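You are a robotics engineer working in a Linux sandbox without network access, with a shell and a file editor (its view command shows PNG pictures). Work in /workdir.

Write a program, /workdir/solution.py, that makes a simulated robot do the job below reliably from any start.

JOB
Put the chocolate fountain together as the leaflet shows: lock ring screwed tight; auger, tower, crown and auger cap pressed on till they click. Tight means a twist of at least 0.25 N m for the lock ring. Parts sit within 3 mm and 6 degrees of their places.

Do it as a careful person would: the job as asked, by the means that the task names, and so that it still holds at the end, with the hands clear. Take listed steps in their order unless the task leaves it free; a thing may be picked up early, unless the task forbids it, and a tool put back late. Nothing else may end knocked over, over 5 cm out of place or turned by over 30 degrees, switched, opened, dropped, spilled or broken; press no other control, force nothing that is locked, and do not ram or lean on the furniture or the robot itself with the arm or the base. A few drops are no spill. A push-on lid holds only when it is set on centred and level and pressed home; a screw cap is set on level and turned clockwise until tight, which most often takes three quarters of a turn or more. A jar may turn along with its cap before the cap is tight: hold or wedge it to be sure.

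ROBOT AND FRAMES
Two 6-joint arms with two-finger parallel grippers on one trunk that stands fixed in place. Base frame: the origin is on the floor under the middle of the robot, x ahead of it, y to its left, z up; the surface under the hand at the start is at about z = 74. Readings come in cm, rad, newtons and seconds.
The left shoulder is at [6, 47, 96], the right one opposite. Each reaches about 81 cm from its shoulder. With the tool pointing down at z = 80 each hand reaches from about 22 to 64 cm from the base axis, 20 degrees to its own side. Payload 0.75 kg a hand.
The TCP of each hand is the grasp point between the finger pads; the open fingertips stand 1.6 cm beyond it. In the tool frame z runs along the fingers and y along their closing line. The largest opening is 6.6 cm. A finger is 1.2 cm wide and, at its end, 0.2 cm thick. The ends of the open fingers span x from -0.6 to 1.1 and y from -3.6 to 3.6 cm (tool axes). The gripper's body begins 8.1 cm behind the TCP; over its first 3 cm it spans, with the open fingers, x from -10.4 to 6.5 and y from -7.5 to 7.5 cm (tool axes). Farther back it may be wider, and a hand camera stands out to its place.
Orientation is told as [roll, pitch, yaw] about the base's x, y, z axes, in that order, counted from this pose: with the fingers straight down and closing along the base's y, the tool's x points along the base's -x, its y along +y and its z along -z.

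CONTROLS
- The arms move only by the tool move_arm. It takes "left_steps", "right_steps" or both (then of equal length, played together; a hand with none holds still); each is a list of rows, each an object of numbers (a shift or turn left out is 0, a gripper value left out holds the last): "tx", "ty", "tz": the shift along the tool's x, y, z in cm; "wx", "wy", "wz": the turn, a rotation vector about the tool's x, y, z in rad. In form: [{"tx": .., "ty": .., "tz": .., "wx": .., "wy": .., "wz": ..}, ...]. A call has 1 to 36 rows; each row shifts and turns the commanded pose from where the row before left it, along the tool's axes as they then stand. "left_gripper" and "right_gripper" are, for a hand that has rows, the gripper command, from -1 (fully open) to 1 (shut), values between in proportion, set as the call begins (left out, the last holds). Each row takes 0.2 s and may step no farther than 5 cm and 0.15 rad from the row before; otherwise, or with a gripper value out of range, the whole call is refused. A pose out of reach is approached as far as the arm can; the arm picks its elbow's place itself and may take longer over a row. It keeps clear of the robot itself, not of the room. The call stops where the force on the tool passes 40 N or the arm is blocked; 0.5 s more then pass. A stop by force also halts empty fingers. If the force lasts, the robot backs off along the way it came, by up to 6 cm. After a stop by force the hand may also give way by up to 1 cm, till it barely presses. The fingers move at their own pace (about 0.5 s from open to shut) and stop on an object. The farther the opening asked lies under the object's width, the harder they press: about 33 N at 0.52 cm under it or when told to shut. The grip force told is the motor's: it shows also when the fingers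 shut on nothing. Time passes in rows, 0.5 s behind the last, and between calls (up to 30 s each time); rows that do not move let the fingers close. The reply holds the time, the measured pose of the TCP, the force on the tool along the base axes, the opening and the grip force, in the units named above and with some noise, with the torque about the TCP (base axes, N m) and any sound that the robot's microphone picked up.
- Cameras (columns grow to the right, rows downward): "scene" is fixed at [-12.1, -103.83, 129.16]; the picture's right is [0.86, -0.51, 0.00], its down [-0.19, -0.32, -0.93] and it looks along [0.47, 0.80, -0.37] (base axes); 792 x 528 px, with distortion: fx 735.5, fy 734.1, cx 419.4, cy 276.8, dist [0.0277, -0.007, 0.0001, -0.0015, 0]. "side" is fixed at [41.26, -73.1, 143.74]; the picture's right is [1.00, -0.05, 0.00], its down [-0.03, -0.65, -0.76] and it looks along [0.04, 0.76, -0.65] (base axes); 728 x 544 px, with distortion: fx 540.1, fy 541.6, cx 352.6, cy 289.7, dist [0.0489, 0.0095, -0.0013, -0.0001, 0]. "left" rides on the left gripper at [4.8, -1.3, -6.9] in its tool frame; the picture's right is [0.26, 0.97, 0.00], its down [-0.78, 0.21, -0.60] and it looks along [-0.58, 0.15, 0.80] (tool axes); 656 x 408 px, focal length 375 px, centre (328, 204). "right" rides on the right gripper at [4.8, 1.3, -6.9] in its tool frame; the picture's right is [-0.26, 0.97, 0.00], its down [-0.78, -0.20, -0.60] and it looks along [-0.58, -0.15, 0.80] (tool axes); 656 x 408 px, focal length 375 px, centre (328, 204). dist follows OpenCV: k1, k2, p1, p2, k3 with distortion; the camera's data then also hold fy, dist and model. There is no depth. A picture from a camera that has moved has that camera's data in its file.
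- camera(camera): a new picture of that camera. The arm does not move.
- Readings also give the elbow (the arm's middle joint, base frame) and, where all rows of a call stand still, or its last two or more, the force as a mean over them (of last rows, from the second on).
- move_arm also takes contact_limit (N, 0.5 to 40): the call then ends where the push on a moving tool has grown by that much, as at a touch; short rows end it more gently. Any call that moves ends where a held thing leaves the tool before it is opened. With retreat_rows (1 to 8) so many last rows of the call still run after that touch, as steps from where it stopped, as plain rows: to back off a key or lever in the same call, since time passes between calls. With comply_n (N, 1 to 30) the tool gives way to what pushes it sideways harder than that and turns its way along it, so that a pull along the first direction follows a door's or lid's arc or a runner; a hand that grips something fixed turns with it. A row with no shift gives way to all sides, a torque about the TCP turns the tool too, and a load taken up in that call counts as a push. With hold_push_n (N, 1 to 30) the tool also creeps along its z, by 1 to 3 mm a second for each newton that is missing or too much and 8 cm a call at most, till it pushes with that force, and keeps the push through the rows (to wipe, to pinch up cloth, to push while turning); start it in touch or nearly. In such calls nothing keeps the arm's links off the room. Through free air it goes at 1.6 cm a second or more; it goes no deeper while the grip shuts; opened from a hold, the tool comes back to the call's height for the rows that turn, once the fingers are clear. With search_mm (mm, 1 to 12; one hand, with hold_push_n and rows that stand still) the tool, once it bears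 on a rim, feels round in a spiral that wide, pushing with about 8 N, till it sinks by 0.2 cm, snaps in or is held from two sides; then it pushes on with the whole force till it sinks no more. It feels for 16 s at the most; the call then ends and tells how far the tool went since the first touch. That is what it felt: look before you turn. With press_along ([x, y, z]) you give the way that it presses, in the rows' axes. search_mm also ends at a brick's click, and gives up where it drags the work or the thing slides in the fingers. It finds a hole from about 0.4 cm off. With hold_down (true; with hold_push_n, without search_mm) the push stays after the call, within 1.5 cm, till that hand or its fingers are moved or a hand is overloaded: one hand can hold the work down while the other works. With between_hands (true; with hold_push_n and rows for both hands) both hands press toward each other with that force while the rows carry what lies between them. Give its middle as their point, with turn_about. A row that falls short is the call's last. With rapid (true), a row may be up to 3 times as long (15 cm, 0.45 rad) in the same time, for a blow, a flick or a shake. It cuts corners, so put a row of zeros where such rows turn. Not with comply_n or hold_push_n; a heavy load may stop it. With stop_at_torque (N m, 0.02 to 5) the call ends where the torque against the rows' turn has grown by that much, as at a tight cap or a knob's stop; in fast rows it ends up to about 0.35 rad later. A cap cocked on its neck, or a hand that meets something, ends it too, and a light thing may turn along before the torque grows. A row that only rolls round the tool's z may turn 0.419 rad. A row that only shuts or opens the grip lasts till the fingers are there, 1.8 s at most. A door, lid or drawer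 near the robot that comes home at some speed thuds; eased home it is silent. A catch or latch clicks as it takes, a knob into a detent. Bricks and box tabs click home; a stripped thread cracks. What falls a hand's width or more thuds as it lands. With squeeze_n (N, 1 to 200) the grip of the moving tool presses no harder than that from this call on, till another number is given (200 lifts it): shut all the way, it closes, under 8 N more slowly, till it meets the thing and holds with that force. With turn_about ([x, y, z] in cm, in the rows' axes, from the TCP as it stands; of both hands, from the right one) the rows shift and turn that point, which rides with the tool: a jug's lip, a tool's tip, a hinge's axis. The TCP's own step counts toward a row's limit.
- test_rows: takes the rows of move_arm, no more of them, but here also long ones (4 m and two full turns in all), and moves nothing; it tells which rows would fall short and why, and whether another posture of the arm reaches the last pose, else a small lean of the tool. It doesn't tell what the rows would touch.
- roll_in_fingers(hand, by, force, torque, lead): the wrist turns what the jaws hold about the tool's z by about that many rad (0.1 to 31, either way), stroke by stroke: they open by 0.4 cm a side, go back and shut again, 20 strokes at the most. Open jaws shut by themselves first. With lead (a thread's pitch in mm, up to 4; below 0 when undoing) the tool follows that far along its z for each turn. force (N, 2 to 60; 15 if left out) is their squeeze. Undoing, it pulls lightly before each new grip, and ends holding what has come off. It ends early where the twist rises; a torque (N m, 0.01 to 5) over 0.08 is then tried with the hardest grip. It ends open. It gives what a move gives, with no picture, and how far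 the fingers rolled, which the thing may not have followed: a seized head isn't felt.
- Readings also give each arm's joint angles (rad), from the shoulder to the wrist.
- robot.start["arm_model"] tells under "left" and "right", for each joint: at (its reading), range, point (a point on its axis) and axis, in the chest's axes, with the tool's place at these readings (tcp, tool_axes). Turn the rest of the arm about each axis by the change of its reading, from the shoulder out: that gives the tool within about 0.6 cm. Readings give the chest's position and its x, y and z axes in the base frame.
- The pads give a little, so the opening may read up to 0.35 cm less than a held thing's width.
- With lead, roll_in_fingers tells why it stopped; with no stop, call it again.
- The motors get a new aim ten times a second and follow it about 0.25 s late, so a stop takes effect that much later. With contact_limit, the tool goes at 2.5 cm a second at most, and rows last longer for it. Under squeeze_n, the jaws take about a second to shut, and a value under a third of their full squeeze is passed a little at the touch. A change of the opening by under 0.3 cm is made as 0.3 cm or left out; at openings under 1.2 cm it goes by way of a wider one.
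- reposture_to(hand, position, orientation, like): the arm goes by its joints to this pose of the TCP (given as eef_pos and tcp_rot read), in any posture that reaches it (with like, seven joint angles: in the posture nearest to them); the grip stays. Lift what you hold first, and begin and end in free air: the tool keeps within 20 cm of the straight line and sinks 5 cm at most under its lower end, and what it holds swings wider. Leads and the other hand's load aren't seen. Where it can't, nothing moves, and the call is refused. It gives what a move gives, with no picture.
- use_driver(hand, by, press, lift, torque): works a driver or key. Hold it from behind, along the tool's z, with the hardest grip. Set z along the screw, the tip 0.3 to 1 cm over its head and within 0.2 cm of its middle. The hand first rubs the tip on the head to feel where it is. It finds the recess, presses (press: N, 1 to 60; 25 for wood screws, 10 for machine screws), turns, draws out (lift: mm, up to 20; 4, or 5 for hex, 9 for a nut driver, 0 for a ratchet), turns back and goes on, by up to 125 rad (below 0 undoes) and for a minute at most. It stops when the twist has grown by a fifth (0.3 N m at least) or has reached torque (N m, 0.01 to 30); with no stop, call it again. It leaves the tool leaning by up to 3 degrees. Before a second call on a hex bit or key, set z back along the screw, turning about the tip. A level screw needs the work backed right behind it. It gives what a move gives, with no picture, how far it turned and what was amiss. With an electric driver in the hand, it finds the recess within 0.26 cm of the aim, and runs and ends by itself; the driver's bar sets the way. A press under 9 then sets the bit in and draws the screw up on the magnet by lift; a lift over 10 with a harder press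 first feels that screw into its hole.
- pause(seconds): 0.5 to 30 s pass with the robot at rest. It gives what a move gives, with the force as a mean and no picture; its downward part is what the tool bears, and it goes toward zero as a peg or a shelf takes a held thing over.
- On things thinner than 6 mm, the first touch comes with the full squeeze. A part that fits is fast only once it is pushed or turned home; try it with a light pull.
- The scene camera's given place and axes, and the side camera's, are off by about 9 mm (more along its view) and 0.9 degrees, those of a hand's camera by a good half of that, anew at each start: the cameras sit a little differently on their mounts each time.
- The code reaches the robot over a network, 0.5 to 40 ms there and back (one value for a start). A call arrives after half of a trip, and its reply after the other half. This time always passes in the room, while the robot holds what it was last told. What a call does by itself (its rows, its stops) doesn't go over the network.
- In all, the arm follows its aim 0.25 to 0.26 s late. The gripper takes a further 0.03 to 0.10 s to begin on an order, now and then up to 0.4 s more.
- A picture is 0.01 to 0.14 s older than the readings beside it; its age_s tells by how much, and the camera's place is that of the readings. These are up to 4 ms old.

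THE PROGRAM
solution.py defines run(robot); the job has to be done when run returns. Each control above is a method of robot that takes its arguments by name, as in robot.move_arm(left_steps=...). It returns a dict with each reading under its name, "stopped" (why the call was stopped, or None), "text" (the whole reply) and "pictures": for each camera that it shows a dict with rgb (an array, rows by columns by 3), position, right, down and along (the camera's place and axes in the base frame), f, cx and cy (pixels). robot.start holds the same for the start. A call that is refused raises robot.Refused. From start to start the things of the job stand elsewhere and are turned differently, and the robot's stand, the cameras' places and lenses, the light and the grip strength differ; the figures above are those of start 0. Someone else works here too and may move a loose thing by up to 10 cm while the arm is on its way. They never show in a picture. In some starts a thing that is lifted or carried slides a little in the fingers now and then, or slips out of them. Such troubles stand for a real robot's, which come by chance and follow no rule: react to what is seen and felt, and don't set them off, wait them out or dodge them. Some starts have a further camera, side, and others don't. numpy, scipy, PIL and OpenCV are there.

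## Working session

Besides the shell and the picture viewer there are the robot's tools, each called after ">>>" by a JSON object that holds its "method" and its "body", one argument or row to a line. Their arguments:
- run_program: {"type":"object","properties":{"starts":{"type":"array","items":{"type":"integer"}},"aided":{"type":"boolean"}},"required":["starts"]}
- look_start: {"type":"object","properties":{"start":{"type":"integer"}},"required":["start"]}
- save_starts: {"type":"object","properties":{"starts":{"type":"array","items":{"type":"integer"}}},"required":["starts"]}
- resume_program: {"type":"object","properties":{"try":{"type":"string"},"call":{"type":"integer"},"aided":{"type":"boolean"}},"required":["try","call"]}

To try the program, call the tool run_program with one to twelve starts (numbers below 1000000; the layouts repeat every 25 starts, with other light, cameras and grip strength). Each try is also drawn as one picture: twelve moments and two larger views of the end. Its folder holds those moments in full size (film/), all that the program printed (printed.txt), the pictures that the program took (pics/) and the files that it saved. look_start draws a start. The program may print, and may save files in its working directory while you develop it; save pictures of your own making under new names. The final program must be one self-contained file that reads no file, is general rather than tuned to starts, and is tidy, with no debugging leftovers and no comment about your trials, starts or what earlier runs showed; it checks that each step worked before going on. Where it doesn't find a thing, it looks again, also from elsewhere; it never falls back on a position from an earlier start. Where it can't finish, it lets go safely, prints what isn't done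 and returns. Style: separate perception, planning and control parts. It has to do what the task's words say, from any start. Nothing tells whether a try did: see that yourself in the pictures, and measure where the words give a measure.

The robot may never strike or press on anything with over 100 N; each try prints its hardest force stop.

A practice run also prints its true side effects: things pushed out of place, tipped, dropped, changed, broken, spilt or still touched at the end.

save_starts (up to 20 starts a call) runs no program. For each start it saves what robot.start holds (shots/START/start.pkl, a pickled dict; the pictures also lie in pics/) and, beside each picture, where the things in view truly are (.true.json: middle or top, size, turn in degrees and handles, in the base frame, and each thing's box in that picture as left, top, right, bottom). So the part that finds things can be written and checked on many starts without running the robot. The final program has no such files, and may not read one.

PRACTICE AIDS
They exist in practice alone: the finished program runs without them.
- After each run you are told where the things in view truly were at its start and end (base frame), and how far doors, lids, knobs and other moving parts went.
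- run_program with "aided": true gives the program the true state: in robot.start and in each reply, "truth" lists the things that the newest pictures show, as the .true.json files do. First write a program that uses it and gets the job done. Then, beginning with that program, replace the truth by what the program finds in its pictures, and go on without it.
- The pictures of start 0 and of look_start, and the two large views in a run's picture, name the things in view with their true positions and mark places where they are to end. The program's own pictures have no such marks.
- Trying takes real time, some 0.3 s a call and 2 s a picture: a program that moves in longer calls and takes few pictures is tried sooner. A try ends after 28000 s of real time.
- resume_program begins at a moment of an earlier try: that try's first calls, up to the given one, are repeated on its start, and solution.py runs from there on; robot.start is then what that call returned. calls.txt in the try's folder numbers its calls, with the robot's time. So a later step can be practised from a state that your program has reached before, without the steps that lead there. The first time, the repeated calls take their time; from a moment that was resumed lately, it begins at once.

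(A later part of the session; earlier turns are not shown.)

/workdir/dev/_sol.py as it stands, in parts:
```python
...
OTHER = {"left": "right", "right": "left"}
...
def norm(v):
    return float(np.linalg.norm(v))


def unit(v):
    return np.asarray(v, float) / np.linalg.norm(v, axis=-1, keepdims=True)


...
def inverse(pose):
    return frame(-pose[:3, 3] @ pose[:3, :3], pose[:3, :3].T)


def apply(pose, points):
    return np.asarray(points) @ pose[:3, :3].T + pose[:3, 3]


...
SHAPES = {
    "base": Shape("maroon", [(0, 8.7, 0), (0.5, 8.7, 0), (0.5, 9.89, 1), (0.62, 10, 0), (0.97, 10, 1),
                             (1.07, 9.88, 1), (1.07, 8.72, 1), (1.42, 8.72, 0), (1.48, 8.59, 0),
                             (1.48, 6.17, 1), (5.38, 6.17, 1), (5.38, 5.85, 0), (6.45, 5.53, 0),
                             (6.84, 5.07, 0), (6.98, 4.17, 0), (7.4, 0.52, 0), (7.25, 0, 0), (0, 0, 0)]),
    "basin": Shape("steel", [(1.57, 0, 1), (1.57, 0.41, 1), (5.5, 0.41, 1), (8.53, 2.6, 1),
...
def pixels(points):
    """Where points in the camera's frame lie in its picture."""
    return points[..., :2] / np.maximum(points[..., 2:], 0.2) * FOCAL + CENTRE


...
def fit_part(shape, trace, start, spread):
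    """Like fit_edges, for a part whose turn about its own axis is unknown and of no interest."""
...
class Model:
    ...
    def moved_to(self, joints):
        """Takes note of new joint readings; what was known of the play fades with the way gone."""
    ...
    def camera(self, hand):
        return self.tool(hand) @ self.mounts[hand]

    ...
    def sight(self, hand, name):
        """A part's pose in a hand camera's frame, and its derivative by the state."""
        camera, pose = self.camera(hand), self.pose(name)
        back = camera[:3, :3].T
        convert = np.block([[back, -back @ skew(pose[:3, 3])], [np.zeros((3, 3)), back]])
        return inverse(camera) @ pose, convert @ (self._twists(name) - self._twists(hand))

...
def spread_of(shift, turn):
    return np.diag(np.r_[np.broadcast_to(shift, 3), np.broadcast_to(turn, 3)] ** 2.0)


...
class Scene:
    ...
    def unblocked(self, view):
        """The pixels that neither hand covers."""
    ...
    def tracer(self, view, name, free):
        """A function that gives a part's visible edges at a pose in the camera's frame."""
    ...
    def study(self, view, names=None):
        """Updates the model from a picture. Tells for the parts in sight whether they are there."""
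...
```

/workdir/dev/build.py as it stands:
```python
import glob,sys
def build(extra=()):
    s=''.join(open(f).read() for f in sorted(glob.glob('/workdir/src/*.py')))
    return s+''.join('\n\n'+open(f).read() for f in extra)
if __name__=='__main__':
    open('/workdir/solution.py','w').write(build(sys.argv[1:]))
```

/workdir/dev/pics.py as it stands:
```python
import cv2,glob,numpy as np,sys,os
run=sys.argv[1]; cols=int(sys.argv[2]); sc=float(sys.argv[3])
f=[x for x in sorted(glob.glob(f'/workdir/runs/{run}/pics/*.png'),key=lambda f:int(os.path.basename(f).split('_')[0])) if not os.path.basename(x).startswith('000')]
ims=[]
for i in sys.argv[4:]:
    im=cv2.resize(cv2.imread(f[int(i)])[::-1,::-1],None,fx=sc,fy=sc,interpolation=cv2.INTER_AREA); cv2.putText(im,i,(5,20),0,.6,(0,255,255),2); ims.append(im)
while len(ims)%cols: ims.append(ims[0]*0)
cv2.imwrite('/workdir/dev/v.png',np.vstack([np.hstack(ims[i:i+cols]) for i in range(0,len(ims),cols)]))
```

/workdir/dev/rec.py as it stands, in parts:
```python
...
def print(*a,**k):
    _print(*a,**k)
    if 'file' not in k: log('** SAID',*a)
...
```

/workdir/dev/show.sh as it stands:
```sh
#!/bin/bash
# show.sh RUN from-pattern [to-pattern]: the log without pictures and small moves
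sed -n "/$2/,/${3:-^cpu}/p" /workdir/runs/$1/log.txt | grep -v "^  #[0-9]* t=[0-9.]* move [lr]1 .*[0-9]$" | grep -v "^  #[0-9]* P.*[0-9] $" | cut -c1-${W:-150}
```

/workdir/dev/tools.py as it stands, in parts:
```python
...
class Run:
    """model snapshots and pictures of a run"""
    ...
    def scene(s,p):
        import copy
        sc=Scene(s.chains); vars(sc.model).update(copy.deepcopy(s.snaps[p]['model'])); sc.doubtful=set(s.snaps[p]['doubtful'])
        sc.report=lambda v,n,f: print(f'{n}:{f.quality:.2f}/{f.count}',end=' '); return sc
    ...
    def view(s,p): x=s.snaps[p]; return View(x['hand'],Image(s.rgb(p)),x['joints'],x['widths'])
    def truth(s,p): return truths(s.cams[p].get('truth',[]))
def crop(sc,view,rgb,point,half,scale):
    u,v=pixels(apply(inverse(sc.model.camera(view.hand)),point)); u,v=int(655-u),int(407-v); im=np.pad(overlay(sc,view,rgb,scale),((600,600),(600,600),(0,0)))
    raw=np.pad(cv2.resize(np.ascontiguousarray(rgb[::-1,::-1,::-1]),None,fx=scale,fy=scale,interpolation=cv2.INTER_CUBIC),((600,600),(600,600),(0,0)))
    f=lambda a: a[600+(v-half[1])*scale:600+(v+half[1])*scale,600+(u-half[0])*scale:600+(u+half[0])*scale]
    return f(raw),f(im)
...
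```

```bash
cd /workdir/dev; W=170 ./show.sh 024_start6 "== mount auger" "== sweep" | head -60 | cut -c1-170; echo; sed -n '505,535p;549,612p' ../runs/024_start5/log.txt | grep -v "^  #[0-9]* t=[0-9.]* move [lr]1 .*[0-9]$" | cut -c1-150
```

```text
== mount auger
== take auger
  #241 t=321.7 repo r0 (28.67 -39.76 105.65) F(6 2 3) T0.12 w 6.59 0.1
  #243 t=324.6 repo l0 (49.56 45.48 96.09) F(7 -1 0) T0.03 w 2.8 0.1
  #245 t=326.0 move l3 (51.25 45.52 93.00) F(-6 -0 0) T-0.05 w 2.8 0.1
  #247 t=327.2 move l2 (52.54 45.45 90.95) F(-6 -0 1) T-0.03 w 2.8 0.0
    settled False (-0.21 0.17 0.01) (0.2 0.3) q (2 10 112 -3 26 -1)
    took left tilt 30 cost 0.0
== bring auger
  #254 t=333.0 move l5 (52.84 45.67 95.95) F(-1 -1 -4) T0.08 w 0.67 32.9
  #256 t=335.2 repo l0 (46.22 8.38 114.06) F(-4 6 -4) T-0.06 w 0.67 33.4
  #257 t=336.4 repo l0 (47.00 6.63 103.97) F(-7 6 -3) T0.06 w 0.67 33.0
== watch right 0.9906469548973681
  #258 t=339.0 repo r0 (27.46 5.54 90.90) F(-0 -9 0) T0.00 w 6.59 0.0
    > auger mid(-0.04 0.07 13.25) foot(-0.05 0.13) lean(0.1 -0.4) TRUE(-0.2 0.0 13.3) tilt 1 yaw 35.0 baseyaw -137.0
  #261 t=340.6 move l2 (46.90 6.58 101.76) F(7 -9 3) T0.07 w 0.67 32.6
    > auger mid(-0.08 -0.04 11.02) foot(-0.09 -0.03) lean(0.1 -0.1) TRUE(-0.2 -0.1 11.1) tilt 1 yaw 35.0 baseyaw -137.0
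== thread auger base 10.0 0.15
== watch right -0.5891129586087873
  #264 t=343.6 repo r0 (38.44 -2.52 89.78) F(4 8 -3) T-0.03 w 6.59 0.1
    > auger mid(-0.09 0.06 10.96) foot(-0.13 0.07) lean(0.2 -0.1) TRUE(-0.2 -0.1 11.1) tilt 1 yaw 35.0 baseyaw -137.0
    settled True (0.13 0.07 0.00) (-0.1 -0.3) q (45 24 71 0 55 -6)
    > auger mid(-0.03 0.13 10.26) foot(-0.08 0.10) lean(0.4 0.2) TRUE(-0.2 -0.1 10.3) tilt 1 yaw 35.0 baseyaw -137.0
    settled True (0.02 -0.01 0.10) (-0.0 -0.1) q (44 24 72 1 54 -7)
  #273 t=348.9 move l4 (47.17 6.34 100.63) F(4 -3 10) T0.03 w 0.67 32.8
  #274 P110 l auger:0.87/82 (disturbed) 
    > auger mid(0.14 -0.05 10.01) foot(-0.00 0.05) lean(1.0 -0.7) TRUE(0.0 -0.3 10.0) tilt 1 yaw 34.0 baseyaw -137.0
== sweep
== mount auger
== find auger
  #342 t=422.2 repo r0 (28.72 -39.71 105.76) F(4 2 2) T0.13 w 6.59 0.1
  #344 t=425.4 repo l0 (38.79 14.96 109.21) F(-8 7 -6) T-0.02 w 6.57 0.1
  #346 t=427.9 repo l0 (30.32 43.98 105.90) F(7 -2 0) T0.06 w 6.57 0.1
  #347 P144 l 
  #348 t=430.3 repo l0 (50.18 43.93 105.94) F(-12 0 -5) T-0.09 w 6.57 0.1
  #349 P145 l 
  #350 t=432.0 repo l0 (50.22 33.70 105.92) F(12 -3 4) T0.09 w 6.57 0.0
  #352 t=433.8 repo l0 (54.26 33.94 105.99) F(-12 3 -5) T0.09 w 6.57 0.1
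  #354 t=435.2 repo l0 (42.14 23.77 105.91) F(8 -7 3) T0.00 w 6.57 0.1
  #356 t=437.8 repo l0 (26.22 33.80 105.96) F(5 -3 3) T-0.08 w 6.57 0.0
  #358 t=439.6 repo l0 (30.21 33.96 105.92) F(-6 4 -4) T-0.07 w 6.57 0.1
  #359 P150 l 
  #360 t=440.9 repo l0 (28.30 39.91 105.97) F(5 -2 3) T-0.07 w 6.57 0.1
  #362 t=442.6 repo r0 (30.68 -38.96 105.64) F(-6 -2 -4) T0.10 w 6.59 0.0
  #364 t=445.2 repo r0 (50.64 -48.81 105.78) F(-12 -0 -6) T-0.05 w 6.59 0.0
auger spotted 0.15:0.70/64   #366 t=447.8 repo r0 (37.17 -47.63 100.24) F(6 0 2) T0.11 w 6.59 0.1
  #367 P154 r tower:0.79/86 auger:0.44/111 NOT ['auger']
  #368 t=449.8 repo r0 (41.35 -55.53 100.25) F(-6 3 -2) T-0.09 w 6.59 0.1
  #369 P155 r medium tier:0.81/85 small tier:1.00/61 tower:0.86/140 crown:0.74/115 auger:0.13/129 NOT ['auger']
  #370 t=452.4 repo r0 (46.51 -28.44 105.58) F(-9 -5 -4) T0.09 w 6.59 0.1
  #372 t=454.4 repo r0 (46.43 -18.27 105.86) F(11 8 4) T-0.07 w 6.59 0.0
  #374 t=456.3 repo r0 (26.23 -8.15 105.67) F(6 9 3) T0.07 w 6.59 0.1
  #376 t=458.2 repo r0 (30.43 -18.20 105.82) F(4 8 2) T-0.09 w 6.59 0.1
  #378 t=460.0 repo r0 (30.57 -23.59 105.60) F(6 5 2) T0.07 w 6.59 0.2
  #380 t=462.0 repo r0 (28.83 -39.81 105.82) F(5 4 3) T-0.13 w 6.59 0.1
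** SAID auger: the auger is nowhere to be seen
== recover auger
== mount auger
== find auger
  #382 t=464.3 repo r0 (44.95 -47.61 101.80) F(-9 0 -3) T0.06 w 6.59 0.1

  #244 t=311.6 repo l0 (53.01 42.53 105.27) F(-1 1 -5) T-0.05 w 0.65 32.2
  #245 t=313.2 repo l0 (39.56 15.01 102.86) F(1 1 -4) T-0.03 w 0.65 32.8
== watch right 0.8634674066002893
  #246 t=315.8 repo r0 (42.56 -1.86 97.75) F(-8 -8 -2) T-0.03 w 6.6 0.1
  #247 P94 l auger:0.82/109 
  #248 P95 r base:0.84/81 basin:0.92/289 lock ring:0.82/95 auger:0.80/235 
    > auger mid(0.03 0.08 13.16) foot(-0.05 0.11) lean(0.6 -0.2) TRUE(0.1 0.0 13.2) tilt 1 yaw 23.0 baseyaw 106.0
  #249 t=317.4 move l2 (39.49 15.06 100.94) F(-0 -1 4) T-0.03 w 0.65 32.8
  #250 P96 l auger:0.83/109 
  #251 P97 r base:0.85/81 basin:0.91/287 lock ring:0.80/95 auger:0.83/228 
    > auger mid(-0.07 0.02 11.22) foot(-0.00 0.05) lean(-0.4 -0.2) TRUE(0.0 -0.1 11.3) tilt 1 yaw 22.0 baseyaw 106.0
== thread auger base 10.0 0.15
== watch right -0.7062002098788731
  #252 t=320.8 repo r0 (26.65 -0.20 94.23) F(3 8 0) T-0.01 w 6.6 0.0
  #253 P98 l auger:0.85/110 
  #254 P99 r base:0.81/80 basin:0.89/273 lock ring:0.87/89 auger:0.81/215 
    > auger mid(-0.05 -0.01 11.23) foot(0.02 0.03) lean(-0.5 -0.2) TRUE(0.0 -0.1 11.3) tilt 1 yaw 22.0 baseyaw 106.0
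    settled True (-0.04 -0.03 0.00) (-0.5 -0.1) q (44 -3 134 3 -25 3)
  #255 t=322.5 move l2 (39.43 15.12 100.07) F(-0 -2 4) T0.00 w 0.65 33.3
  #256 P100 l auger:0.83/112 
  #257 P101 l auger:0.83/112 
  #258 P102 r base:0.84/73 basin:0.84/275 lock ring:0.87/89 auger:0.79/216 
    > auger mid(-0.19 -0.05 10.39) foot(-0.18 -0.08) lean(-0.1 0.2) TRUE(-0.2 -0.2 10.4) tilt 0 yaw 22.0 baseyaw 106.0
    settled True (-0.08 -0.02 -0.10) (0.1 0.2) q (44 -2 135 3 -27 3)
  #260 t=325.8 move l5 (39.55 15.16 98.89) F(1 -1 3) T0.04 w 0.65 32.6
  #261 P103 l auger:0.86/112 
  #262 P104 r base:0.76/70 basin:0.86/273 lock ring:0.85/89 auger:0.89/193 (disturbed) 
    > auger mid(0.09 0.17 9.25) foot(0.31 0.43) lean(-1.5 -1.8) TRUE(-0.1 -0.1 9.2) tilt 1 yaw 22.0 baseyaw 106.0
  #263 t=327.7 move l3 (39.85 15.50 98.36) F(-0 0 5) T0.00 w 0.66 33.2
== press auger
== recover auger
  #276 t=341.5 move l3 (38.73 14.52 98.14) F(-0 1 -7) T-0.10 w 1.2 32.5
== put_down auger
  #277 t=343.6 repo r0 (27.70 -40.14 105.85) F(5 2 2) T-0.07 w 6.6 0.0
  #278 t=345.7 repo l0 (59.12 24.78 135.01) F(-7 2 -4) T-0.01 w 0.68 32.9
REFUSED reposture_to it found no way there; nothing moved
  #279 t=347.6 repo l0 (66.97 24.54 102.43) F(-0 1 1) T-0.04 w 0.68 32.8
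  #280 t=349.4 repo l0 (49.64 25.46 81.77) F(1 -0 2) T-0.08 w 0.68 33.2
  #281 P109 l auger:0.57/119 
  #282 t=353.2 move l14 (49.31 26.34 76.39) F(8 -2 2) T-0.10 w 0.68 32.7
== let_go auger
  #284 t=356.1 move l6 (49.62 26.49 82.20) F(-0 0 -3) T0.02 w 2.77 0.1
== mount auger
== take auger
  #285 t=357.3 repo l0 (49.04 26.44 82.12) F(8 -3 -3) T-0.06 w 2.77 0.0
  #286 P110 l auger:0.86/95 
  #287 t=359.0 move l3 (48.72 26.80 79.08) F(1 -1 1) T0.08 w 2.77 0.2
  #288 P111 l auger:0.81/135 
  #289 t=360.3 move l2 (48.71 26.92 76.77) F(1 -1 3) T-0.08 w 2.77 0.1
  #290 P112 l auger:0.87/183 
    settled True (-0.06 0.08 0.04) (-0.2 0.0) q (23 40 88 7 53 25)
    took left tilt 90 cost 0.9
== bring auger
  #293 t=364.0 move l5 (48.73 26.75 81.64) F(1 1 -4) T-0.09 w 0.63 32.6
  #294 P113 l auger:0.75/117 
REFUSED reposture_to it found no way there; nothing moved
  #295 t=366.7 repo l0 (60.47 23.65 97.65) F(8 -4 -1) T0.00 w 0.63 32.9
  #296 t=368.5 repo l0 (55.91 27.87 122.50) F(8 -2 -0) T-0.09 w 0.63 33.0
  #297 t=369.8 repo l0 (39.99 15.45 102.35) F(5 -3 -3) T-0.07 w 0.63 32.8
== watch right 0.8855947344467916
  #298 t=372.4 repo r0 (42.48 -1.77 97.75) F(-8 -8 -2) T-0.04 w 6.6 0.2
  #299 P114 l auger:0.86/103 (disturbed) 
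  #300 P115 r base:0.90/80 basin:0.90/289 lock ring:0.81/96 auger:0.80/220 
    > auger mid(0.40 -0.46 13.44) foot(0.60 -0.63) lean(-1.4 1.2) TRUE(0.4 -0.6 13.5) tilt 1 yaw 2.0 baseyaw 106.0
  #301 t=374.3 move l3 (39.56 15.87 100.20) F(1 -1 4) T-0.03 w 0.63 33.5
  #302 P116 l auger:0.83/110 
  #303 P117 r base:0.90/78 basin:0.91/287 lock ring:0.80/94 auger:0.87/208 
    > auger mid(-0.18 0.01 11.14) foot(-0.13 -0.04) lean(-0.3 0.4) TRUE(-0.1 -0.2 11.2) tilt 0 yaw 2.0 baseyaw 106.0
== thread auger base 10.0 0.15
== watch right -0.6969645656220406
  #304 t=377.6 repo r0 (26.61 -0.16 94.21) F(3 7 -1) T-0.02 w 6.6 0.1
  #305 P118 l auger:0.80/118 
  #306 P119 r base:0.86/80 basin:0.89/273 lock ring:0.84/89 auger:0.81/234 
    > auger mid(-0.15 -0.04 11.15) foot(-0.10 -0.10) lean(-0.3 0.4) TRUE(-0.1 -0.2 11.2) tilt 0 yaw 2.0 baseyaw 106.0
    settled True (-0.05 0.14 -0.00) (0.0 0.2) q (44 5 140 5 -54 2)
  #307 t=379.4 move l2 (39.60 15.86 99.43) F(-0 -2 4) T0.03 w 0.63 33.2
  #308 P120 l auger:0.80/115 
  #309 P121 l auger:0.80/123 
  #310 P122 r base:0.81/73 basin:0.84/274 lock ring:0.85/89 auger:0.83/231 
    > auger mid(-0.10 -0.09 10.40) foot(-0.05 -0.14) lean(-0.3 0.4) TRUE(-0.1 -0.2 10.4) tilt 0 yaw 2.0 baseyaw 106.0
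    settled False (-0.05 0.06 -0.12) (0.1 0.1) q (45 7 140 5 -56 1)
  #315 t=385.2 move l5 (39.60 16.00 98.33) F(0 -1 4) T-0.06 w 0.61 33.0
  #316 P123 l auger:0.81/118 
  #317 P124 r base:0.76/70 basin:0.86/273 lock ring:0.85/89 auger:0.84/214 
    > auger mid(-0.10 0.08 9.35) foot(-0.03 0.09) lean(-0.5 -0.0) TRUE(-0.1 0.0 9.4) tilt 1 yaw 2.0 baseyaw 106.0
  #318 t=387.1 move l3 (39.68 16.01 97.82) F(-2 -0 3) T0.03 w 0.61 32.3
== press auger
```

```bash
cd /workdir/dev; awk '/== mount auger/{c++} c==1' ../runs/024_start6/log.txt | grep -E " P[0-9]+ r|>|sweep|watch" | cut -c1-150 | sed -n 1,60p; python pics.py 024_start6 2 1.0 109 111 134 136
```

```text
== watch right 0.9906469548973681
  #260 P102 r base:0.79/85 basin:0.89/298 lock ring:0.88/78 auger:0.78/193 
    > auger mid(-0.04 0.07 13.25) foot(-0.05 0.13) lean(0.1 -0.4) TRUE(-0.2 0.0 13.3) tilt 1 yaw 35.0 baseyaw -137.0
  #263 P104 r base:0.67/84 basin:0.88/294 lock ring:0.88/76 auger:0.83/197 
    > auger mid(-0.08 -0.04 11.02) foot(-0.09 -0.03) lean(0.1 -0.1) TRUE(-0.2 -0.1 11.1) tilt 1 yaw 35.0 baseyaw -137.0
== watch right -0.5891129586087873
  #266 P106 r base:0.77/75 (disturbed) basin:0.90/350 lock ring:0.86/112 auger:0.73/241 
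    > auger mid(-0.09 0.06 10.96) foot(-0.13 0.07) lean(0.2 -0.1) TRUE(-0.2 -0.1 11.1) tilt 1 yaw 35.0 baseyaw -137.0
  #270 P109 r base:0.75/75 basin:0.90/345 lock ring:0.86/110 auger:0.77/246 
    > auger mid(-0.03 0.13 10.26) foot(-0.08 0.10) lean(0.4 0.2) TRUE(-0.2 -0.1 10.3) tilt 1 yaw 35.0 baseyaw -137.0
  #275 P111 r base:0.72/71 basin:0.94/348 lock ring:0.87/108 auger:0.77/248 
    > auger mid(0.14 -0.05 10.01) foot(-0.00 0.05) lean(1.0 -0.7) TRUE(0.0 -0.3 10.0) tilt 1 yaw 34.0 baseyaw -137.0
== sweep
  #278 P113 r base:0.68/68 basin:0.93/348 lock ring:0.87/108 auger:0.80/244 (disturbed) 
    > auger mid(0.11 0.16 9.96) foot(0.05 0.28) lean(0.4 -0.9) TRUE(-0.1 -0.2 10.0) tilt 1 yaw 33.0 baseyaw -137.0
  #283 P116 r base:0.71/75 basin:0.94/347 lock ring:0.87/108 auger:0.81/243 
    > auger mid(-0.04 -0.04 10.29) foot(-0.12 -0.16) lean(0.5 0.8) TRUE(-0.2 -0.4 10.3) tilt 1 yaw 33.0 baseyaw -137.0
  #287 P118 r base:0.68/66 basin:0.93/347 lock ring:0.87/108 auger:0.80/240 (disturbed) 
    > auger mid(0.14 -0.10 10.01) foot(-0.00 -0.04) lean(1.0 -0.4) TRUE(-0.1 -0.5 10.0) tilt 1 yaw 32.0 baseyaw -137.0
== sweep
  #290 P120 r base:0.69/70 basin:0.93/347 lock ring:0.87/108 auger:0.81/244 (disturbed) 
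    > auger mid(-0.03 0.20 9.97) foot(-0.17 0.33) lean(0.9 -0.9) TRUE(-0.3 -0.2 10.0) tilt 2 yaw 32.0 baseyaw -137.0
  #295 P123 r base:0.68/78 basin:0.95/347 lock ring:0.85/108 auger:0.77/247 
    > auger mid(0.00 -0.10 10.54) foot(-0.01 -0.24) lean(0.1 1.0) TRUE(-0.2 -0.4 10.6) tilt 1 yaw 32.0 baseyaw -137.0
  #301 P125 r base:0.71/68 basin:0.93/348 lock ring:0.86/108 auger:0.82/237 (disturbed) 
    > auger mid(0.12 0.02 10.00) foot(0.05 0.08) lean(0.5 -0.4) TRUE(-0.1 -0.4 10.0) tilt 1 yaw 31.0 baseyaw -137.0
== sweep
  #304 P127 r base:0.68/69 basin:0.92/348 lock ring:0.88/108 auger:0.80/234 (disturbed) 
    > auger mid(-0.00 0.20 9.80) foot(-0.12 0.37) lean(0.8 -1.2) TRUE(-0.3 -0.2 10.0) tilt 2 yaw 32.0 baseyaw -137.0
== watch right 0.14136721928143703
  #309 P129 r base:0.69/64 basin:0.88/329 (disturbed) lock ring:0.83/111 sealing ring:1.00/25 auger:0.78/262 (disturbed) 
    > auger mid(-0.28 0.30 9.89) foot(-0.34 0.31) lean(0.4 -0.1) TRUE(-0.2 -0.3 10.3) tilt 0 yaw 31.0 baseyaw -137.0
  #316 P132 r base:0.79/70 basin:0.84/327 lock ring:0.85/110 sealing ring:1.00/25 auger:0.76/267 
    > auger mid(-0.02 -0.07 10.29) foot(-0.09 -0.01) lean(0.5 -0.5) TRUE(0.0 -0.6 10.7) tilt 1 yaw 31.0 baseyaw -137.0
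  #320 P134 r base:0.68/65 basin:0.84/326 lock ring:0.83/110 sealing ring:1.00/25 auger:0.75/262 (disturbed) 
    > auger mid(-0.00 0.10 9.79) foot(0.04 0.03) lean(-0.3 0.4) TRUE(0.0 -0.4 10.0) tilt 1 yaw 31.0 baseyaw -137.0
== sweep
  #323 P136 r base:0.75/65 basin:0.83/327 lock ring:0.83/110 sealing ring:1.00/25 auger:0.78/264 (disturbed) 
    > auger mid(-0.05 0.19 9.69) foot(-0.17 0.44) lean(0.9 -1.7) TRUE(0.0 -0.3 10.0) tilt 1 yaw 31.0 baseyaw -137.0
  #334 P138 r base:0.80/69 (disturbed) basin:0.84/329 lock ring:0.83/110 sealing ring:1.00/25 auger:0.77/261 
    > auger mid(-0.23 0.00 10.24) foot(0.26 0.11) lean(-3.4 -0.8) TRUE(-0.2 -0.4 10.4) tilt 4 yaw 28.0 baseyaw -137.0
  #338 P140 r base:0.75/72 basin:0.82/326 lock ring:0.88/110 sealing ring:1.00/25 auger:0.05/261 NOT ['auger']
  #340 P142 r base:0.72/72 basin:0.82/328 lock ring:0.86/110 sealing ring:1.00/25 auger:0.05/266 NOT ['auger']
```

View /workdir/dev/v.png

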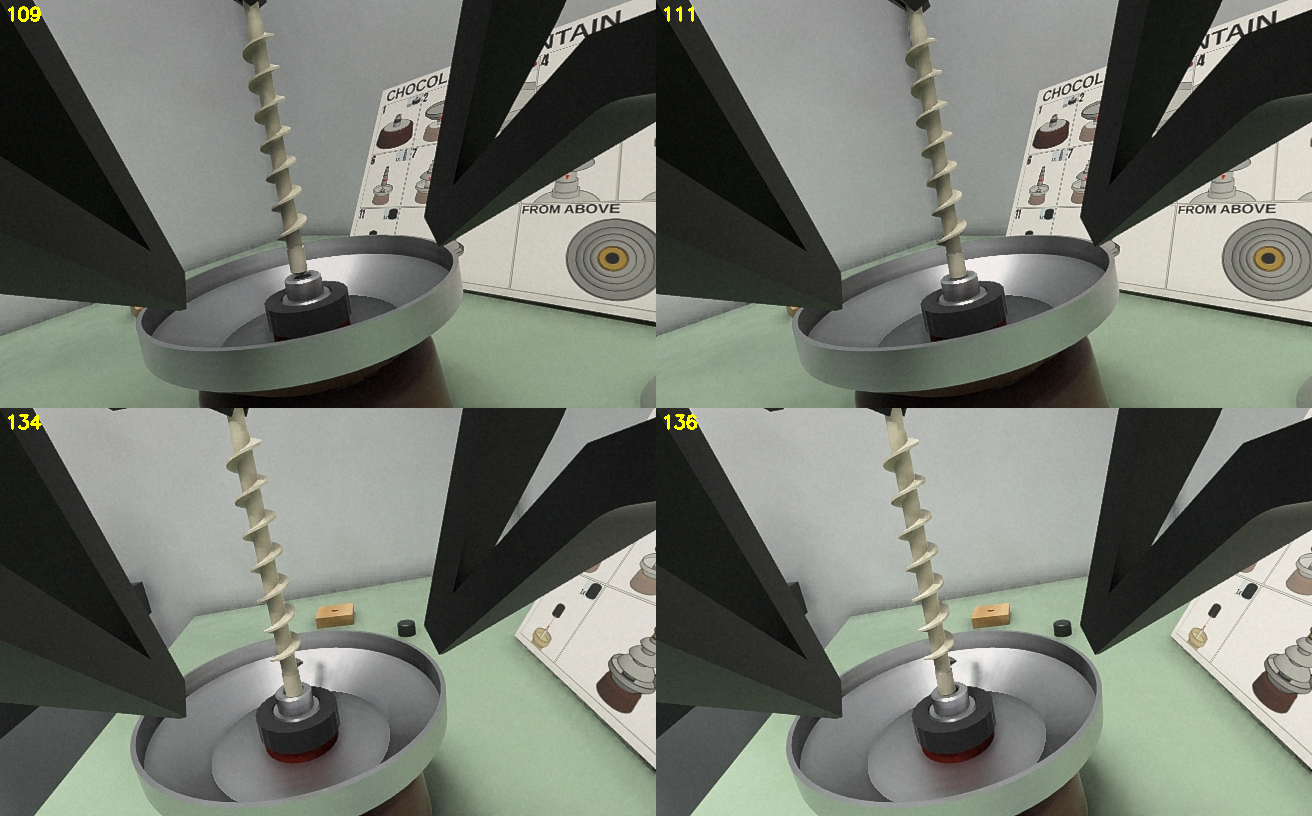

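```bash
cd /workdir/dev; cat replay.py tools.py
```

```text
"""replay.py RUN: replays a run's own program offline and stores the model before each study"""
import sys,pickle,copy,io,glob,os,cv2,numpy as np
run=sys.argv[1]; src=open(f'/workdir/runs/{run}/solution.py').read()
G={'OFFLINE':1,'sys':type('S',(),{'stdout':io.StringIO()}),'__name__':'sol'}
import types; mod=types.ModuleType('sol'); mod.__dict__.update(G); sys.modules['sol']=mod; G=mod.__dict__
exec(compile(src,'sol','exec'),G)
import tools
SN=[]
def before(s,view,names=None):
    m=s.model; SN.append(dict(p=R.p,hand=view.hand,names=names,joints=view.joints,widths=view.widths,doubtful=set(s.doubtful),model=copy.deepcopy({k:getattr(m,k) for k in ('mounts','state','covariance','parents','anchors','joints')})))
G['wrap'](G['Scene'],'study',before=before)
R=tools.Replay(run)
try: G['run'](R)
except R.End: pass
pickle.dump(SN,open(f'/workdir/runs/{run}/models.pkl','wb')); print(len(SN),'studies, last P',R.p, G['sys'].stdout.getvalue()[-200:])
import sys; sys.path.insert(0,'/workdir/dev')
from build import build
exec(compile(build(),'/workdir/dev/_sol.py','exec')); open('/workdir/dev/_sol.py','w').write(build())
import pickle,time
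np.set_printoptions(linewidth=200,suppress=True,precision=2)
TN={'fountain base':'base','fountain basin':'basin','fountain tower':'tower','fountain crown':'crown','auger block':'block'}
def truths(truth):
    w={}
    for t in truth:
        n=TN.get(t['name'],t['name'])
        if n in SHAPES:
            y,ti=np.radians([t['yaw'],t['tilt']]); a=np.array([np.cos(y)*np.sin(ti),np.sin(y)*np.sin(ti),np.cos(ti)])
            w[n]=frame(np.array(t['centre'])-a*t['size'][2]/2,rotation_onto(Z,a))
    return w
def rpose(r,h): return frame(r[h+'_eef_pos'],Rotation.from_euler('xyz',r[h+'_tcp_rot']).as_matrix()@DOWNWARD)
def rq(chains,r): return {h:chains[h].refined(np.delete(r[h+'_joint angles'],2),rpose(r,h)) for h in HANDS}
def overlay(scene,view,rgb,scale=1):
    im=cv2.resize(np.ascontiguousarray(rgb[...,::-1]),None,fx=scale,fy=scale,interpolation=cv2.INTER_CUBIC); free=scene.unblocked(view)
    m=cv2.resize(np.uint8(~free),None,fx=scale,fy=scale,interpolation=0)>0; im[m]=im[m]*[1,.8,.8]+[0,0,25]
    for n in scene.model.parents:
        if n=='block': continue
        pts=next(scene.tracer(view,n,free)(scene.model.sight(view.hand,n)[0]))[1]
        for u,v in pixels(pts): cv2.circle(im,(int(round((u+.5)*scale-.5)),int(round((v+.5)*scale-.5))),1 if scale>1 else 0,(255,0,255),-1)
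    return im[::-1,::-1].copy()
def grid(ims,cols,out='/workdir/dev/v.png',scale=1):
    ims=[cv2.resize(i,None,fx=scale,fy=scale,interpolation=cv2.INTER_AREA) for i in ims]
    while len(ims)%cols: ims.append(ims[0]*0)
    cv2.imwrite(out,np.vstack([np.hstack(ims[i:i+cols]) for i in range(0,len(ims),cols)]))
def classes(rgb):
    c=Image(rgb).colours; im=np.zeros_like(rgb)+np.uint8([90,0,90])
    for k,col in(('steel',(200,200,200)),('black',(0,0,0)),('table',(0,160,0)),('maroon',(0,0,120)),('gold',(0,200,255)),('red',(0,0,255))): im[c[k]]=col
    return im[::-1,::-1].copy()
import glob,json,os
def load(run):
    L=pickle.load(open(f'/workdir/runs/{run}/log.pkl','rb'))
    files=sorted(glob.glob(f'/workdir/runs/{run}/pics/*.png'),key=lambda f:int(os.path.basename(f).split('_')[0]))
    first=[f for f in files if os.path.basename(f).startswith('000_')]; files=[f for f in files if f not in first]
    files=files[len(files)-sum(n=='camera' and not isinstance(r,str) for n,k,r in L):]
    for name,kw,r in L:
        if name=='start':
            for c,p in r.get('pictures',{}).items():
                if c in HANDS: p['file']=f'/workdir/runs/{run}/pics/000_{c}.png'
        if name=='camera' and not isinstance(r,str) and files: r['pictures'][kw['camera']]['file']=files.pop(0)
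    return L
def rgb_of(p): return cv2.imread(p['file'])[...,::-1].copy()
class Replay:
    """serves the recorded replies in order"""
    class Refused(Exception): pass
    class End(BaseException): pass
    def __init__(s,run,until=10**9):
        s.L=load(run); s.i=0; s.p=-1; s.until=until; s.start=s.fill(s.L[0][2])
    def fill(s,r):
        r=dict(r); r['pictures']={c:dict(p,rgb=rgb_of(p)) if 'file' in p else p for c,p in r.get('pictures',{}).items()}; return r
    def __getattr__(s,name):
        def g(**kw):
            s.i+=1
            if s.i>=len(s.L) or s.i>s.until: raise s.End()
            n,k,r=s.L[s.i]
            if n!=name: print('replay differs at',s.i,n,name); raise s.End()
            if isinstance(r,str): raise s.Refused(r)
            s.p+=name=='camera'
            return s.fill(r)
        return g
def true_start(run):
    k=int(run.split('start')[1])%25; t=[]
    for f in glob.glob(f'/workdir/shots/{k}/**/*.true.json',recursive=True):
        j=json.load(open(f)); t+=j if isinstance(j,list) else j['things']
    return truths(t)

class Run:
    """model snapshots and pictures of a run"""
    def __init__(s,run):
        s.L=load(run); s.cams=[r for n,k,r in s.L if n=='camera']; s.snaps={x['p']:x for x in pickle.load(open(f'/workdir/runs/{run}/models.pkl','rb'))}
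        s.chains={h:Chain(h,s.L[0][2]) for h in HANDS}
    def scene(s,p):
        import copy
        sc=Scene(s.chains); vars(sc.model).update(copy.deepcopy(s.snaps[p]['model'])); sc.doubtful=set(s.snaps[p]['doubtful'])
        sc.report=lambda v,n,f: print(f'{n}:{f.quality:.2f}/{f.count}',end=' '); return sc
    def rgb(s,p): return rgb_of(s.cams[p]['pictures'][s.snaps[p]['hand']])
    def view(s,p): x=s.snaps[p]; return View(x['hand'],Image(s.rgb(p)),x['joints'],x['widths'])
    def truth(s,p): return truths(s.cams[p].get('truth',[]))
def crop(sc,view,rgb,point,half,scale):
    u,v=pixels(apply(inverse(sc.model.camera(view.hand)),point)); u,v=int(655-u),int(407-v); im=np.pad(overlay(sc,view,rgb,scale),((600,600),(600,600),(0,0)))
    raw=np.pad(cv2.resize(np.ascontiguousarray(rgb[::-1,::-1,::-1]),None,fx=scale,fy=scale,interpolation=cv2.INTER_CUBIC),((600,600),(600,600),(0,0)))
    f=lambda a: a[600+(v-half[1])*scale:600+(v+half[1])*scale,600+(u-half[0])*scale:600+(u+half[0])*scale]
    return f(raw),f(im)
def scatter(x,y,c,title,size=250):
    im=np.full((size,size,3),255,np.uint8); lx,hx,ly,hy=min(x.min(),0),max(x.max(),0),min(y.min(),0),max(y.max(),0)
    f=lambda a,b:(int(10+(a-lx)/(hx-lx+1e-9)*(size-20)),int(size-10-(b-ly)/(hy-ly+1e-9)*(size-40)))
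    cv2.line(im,f(lx,0),f(hx,0),(200,200,200)); cv2.line(im,f(0,ly),f(0,hy),(200,200,200))
    for a,b,k in zip(x,y,c): cv2.circle(im,f(a,b),2,(0,0,255) if k>.1 else (255,0,0) if k<-.1 else (120,120,120),-1)
    cv2.putText(im,f'{title} x{lx:.1f}..{hx:.1f} y{ly:.2f}..{hy:.2f}',(2,14),0,.42,(0,0,0)); return im
```

```bash
cd /workdir/dev; for r in 024_start6 024_start5 024_start1; do (timeout 550 python replay.py $r > /tmp/rep_$r.txt 2>&1 &) ; done; sleep 200; cat /tmp/rep_*.txt
```

```text
(no output)
```

```bash
sleep 120; cat /tmp/rep_*.txt; ps aux | grep replay | head; free -m; grep -h "^cpu" /workdir/runs/024_*/log.txt
```

```text
The fountain is put together.
431 studies, last P 254 24.2) tilt 0 yaw -111.0 baseyaw -27.0 t 640.7
== withdraw auger cap
  #603 t=642.9 repo l0 (26.87 40.03 106.19) F(4 -2 2) T0.07 w 6.61 0.0
** SAID The fountain is put together.
cpu 166.41292213900002

auger: the auger is not where it should be
auger: the auger has slipped out of the fingers
auger: the auger is not home
auger: the auger is not where it was
auger cap: the auger cap is not home
The fountain is put together.
476 studies, last P 299 .0 0.0 24.2) tilt 0 yaw -20.0 baseyaw 100.0 t 801.5
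== withdraw auger cap
  #742 t=803.3 repo l0 (26.82 39.85 106.17) F(5 -3 2) T0.05 w 6.6 0.1
** SAID The fountain is put together.
cpu 201.054070736

auger: the auger is not where it should be
auger: the auger is nowhere to be seen
auger: the auger is nowhere to be seen
auger: the auger is nowhere to be seen
auger: the auger is nowhere to be seen
auger: the auger is nowhere to be seen
auger: the auger is nowhere to be seen
Not put on: auger, tower, large tier, medium tier, small tier, crown, auger cap
457 studies, last P 280 er is nowhere to be seen
== withdraw auger
== recover auger
== recover auger
== recover auger
** SAID Not put on: auger, tower, large tier, medium tier, small tier, crown, auger cap
cpu 222.262103392

agent     6094  0.0  0.0   4320  2628 ?        S    03:02   0:00 grep replay
               total        used        free      shared  buff/cache   available
Mem:            3984         333        3665          13         216        3650
Swap:              0           0           0
cpu 117.997655764
cpu 141.33187525800003
cpu 140.072535947
cpu 66.914602641
cpu 71.916641544
```

```bash
cd /workdir/dev; cat > d3.py <<'E'
from tools import *
for run in ('024_start1','024_start5','024_start6'):
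    R=Run(run)
    for p,sn in R.snaps.items():
        par=sn['model']['parents']; h=sn['hand']
        if 'auger' not in par or par['auger'] not in ('base',OTHER[h]) or par.get('tower')=='base': continue
        T=R.truth(p)
        if 'auger' not in T or 'base' not in T: continue
        sc=R.scene(p); sc.report=lambda *a:None; v=R.view(p); m=sc.model; m.moved_to(v.joints); free=sc.unblocked(v)
        cam=m.camera(h); out=[]
        tr=[t for t in R.cams[p]['truth'] if t['name']=='auger'][0]
        if tr['tilt']>3: continue
        fits={}
        for n in ('basin','lock ring','base','auger'):
            pose,sl=m.sight(h,n); t=sc.tracer(v,n,free)
            if len(next(t(pose))[1])<60: continue
            f=fit_part(SHAPES[n],t,pose,spread_of(0.3,0.02))
            if f and f.quality>0.6: fits[n]=f
        if 'basin' not in fits or 'auger' not in fits or fits['auger'].count<150: continue
        B=fits['basin'].pose; ray=unit(fits['auger'].pose[:3,3]); 
        rel=np.array(tr['centre'])-T['base'][:3,3]-[0,0,6.17]
        want=(cam@B)[:3,3]+rel; got=apply(cam@fits['auger'].pose,Z*8.3); e=got-want
        r=unit((want-cam[:3,3])); rh=unit(r*[1,1,0]); lat=np.cross(Z,rh)
        lean=(cam@fits['auger'].pose)[:3,2]
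        lk=((cam@fits['lock ring'].pose)[:3,3]-(cam@B)[:3,3]) if 'lock ring' in fits else np.zeros(3)
        print(run[-1],p,h[0],par['auger'][:4],'d %.1f'%norm(want-cam[:3,3]),'err depth %.2f lat %.2f z %.2f'%(e@rh,e@lat,e[2]),'lean depth %.1f lat %.1f'%(np.degrees(lean@rh),np.degrees(lean@lat)),'q %.2f/%d'%(fits['auger'].quality,fits['auger'].count),'lock depth %.2f z %.2f'%(lk@rh,lk[2]), 'f',R.cams[p]['pictures'][h]['f'])
E
python d3.py | awk 'NR%2==0'
```

```text
1 97 r left d 23.9 err depth 0.05 lat -0.01 z -0.02 lean depth 0.1 lat -0.0 q 0.79/221 lock depth -0.12 z 1.25 f 375.1
1 102 r left d 25.9 err depth 0.26 lat -0.07 z -0.51 lean depth 2.5 lat 0.1 q 0.89/195 lock depth 0.00 z 1.19 f 375.1
1 106 r left d 26.2 err depth 0.37 lat -0.05 z -0.01 lean depth 2.3 lat 0.0 q 0.90/192 lock depth -0.01 z 1.19 f 375.1
1 110 r base d 26.2 err depth 0.30 lat -0.05 z 0.02 lean depth -0.2 lat 0.1 q 0.88/208 lock depth -0.01 z 1.19 f 375.1
1 120 l base d 32.2 err depth 0.50 lat -0.03 z -0.54 lean depth -0.6 lat -0.1 q 0.89/155 lock depth 0.00 z 0.00 f 375.1
5 95 r left d 22.7 err depth 0.31 lat -0.07 z -0.25 lean depth -0.7 lat -0.6 q 0.80/231 lock depth -0.01 z 1.24 f 375.1
5 99 r left d 25.1 err depth 0.45 lat 0.01 z -0.31 lean depth -1.1 lat -0.0 q 0.89/212 lock depth 0.06 z 1.21 f 375.1
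5 104 r left d 25.5 err depth 0.52 lat -0.00 z 0.10 lean depth -0.9 lat -0.2 q 0.88/195 lock depth 0.06 z 1.20 f 375.1
5 117 r left d 23.2 err depth 0.27 lat -0.08 z -0.22 lean depth -0.1 lat 0.2 q 0.89/209 lock depth -0.01 z 1.25 f 375.1
5 122 r left d 25.2 err depth 0.54 lat -0.02 z 0.12 lean depth 0.2 lat 0.1 q 0.80/231 lock depth 0.07 z 1.20 f 375.1
5 126 r base d 27.9 err depth 0.29 lat -0.02 z -0.06 lean depth -0.5 lat 0.3 q 0.91/169 lock depth 0.03 z 1.31 f 375.1
5 142 l base d 27.1 err depth 0.27 lat 0.03 z -0.22 lean depth -0.3 lat 0.1 q 0.78/164 lock depth 0.00 z 0.00 f 375.1
6 102 r left d 27.4 err depth 0.46 lat 0.07 z -0.06 lean depth -0.0 lat -0.3 q 0.82/191 lock depth 0.12 z 1.18 f 375.1
6 106 r left d 21.6 err depth 0.52 lat -0.14 z -0.25 lean depth 0.6 lat -1.1 q 0.77/244 lock depth 0.07 z 1.20 f 375.1
6 111 r left d 21.4 err depth 0.50 lat 0.00 z -0.03 lean depth 0.8 lat -1.2 q 0.80/245 lock depth 0.04 z 1.21 f 375.1
6 116 r left d 21.3 err depth 0.49 lat 0.05 z -0.03 lean depth 1.7 lat 0.1 q 0.82/250 lock depth 0.03 z 1.21 f 375.1
6 120 r left d 21.3 err depth 0.54 lat -0.02 z -0.02 lean depth 0.6 lat -1.3 q 0.80/245 lock depth 0.05 z 1.20 f 375.1
6 125 r left d 21.3 err depth 0.52 lat 0.04 z -0.02 lean depth 0.8 lat -0.6 q 0.82/244 lock depth 0.03 z 1.21 f 375.1
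6 129 r left d 20.0 err depth 0.43 lat -0.03 z 0.34 lean depth 0.5 lat -0.1 q 0.76/257 lock depth -0.08 z 1.25 f 375.1
6 134 r left d 19.9 err depth 0.38 lat -0.13 z 0.36 lean depth 0.6 lat 0.3 q 0.76/260 lock depth -0.06 z 1.24 f 375.1
```

```bash
cd /workdir/dev; cat > d4.py <<'E'
from tools import *
ims=[]
for run,p in (('024_start6',111),('024_start6',102),('024_start1',110),('024_start5',126),('024_start5',99)):
    R=Run(run); sc=R.scene(p); sc.report=lambda *a:None; v=R.view(p); sc.study(v)
    raw,ov=crop(sc,v,R.rgb(p),apply(sc.model.pose('auger'),Z*7.5),(36,150),4) if 0 else (None,None)
    m=sc.model; u,w=pixels(apply(inverse(m.camera(v.hand)),apply(m.pose('auger'),Z*7)))
    rgb=R.rgb(p); S=4
    big=cv2.resize(np.ascontiguousarray(rgb[...,::-1]),None,fx=S,fy=S,interpolation=cv2.INTER_CUBIC); ov=big.copy()
    pose=m.sight(v.hand,'auger')[0]; t=sc.tracer(v,'auger',sc.unblocked(v)); f=fit_part(SHAPES['auger'],t,pose,spread_of(0.3,0.02))
    for a,b in pixels(next(t(f.pose))[1]): cv2.circle(ov,(int(round((a+.5)*S-.5)),int(round((b+.5)*S-.5))),1,(255,0,255),-1)
    d=pixels(apply(f.pose,[Z*0,Z*16.6])); ang=np.degrees(np.arctan2(*(d[1]-d[0])[::-1]))+90; c=(d.mean(0)+.5)*S
    M=cv2.getRotationMatrix2D(tuple(c),ang,1); M[:,2]+=[80-c[0],620-c[1]]
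    ims+= [cv2.warpAffine(x,M,(160,1240)) for x in (big,ov)]
cv2.imwrite('v.png',np.hstack(ims))
E
python d4.py
```

```text
(no output)
```

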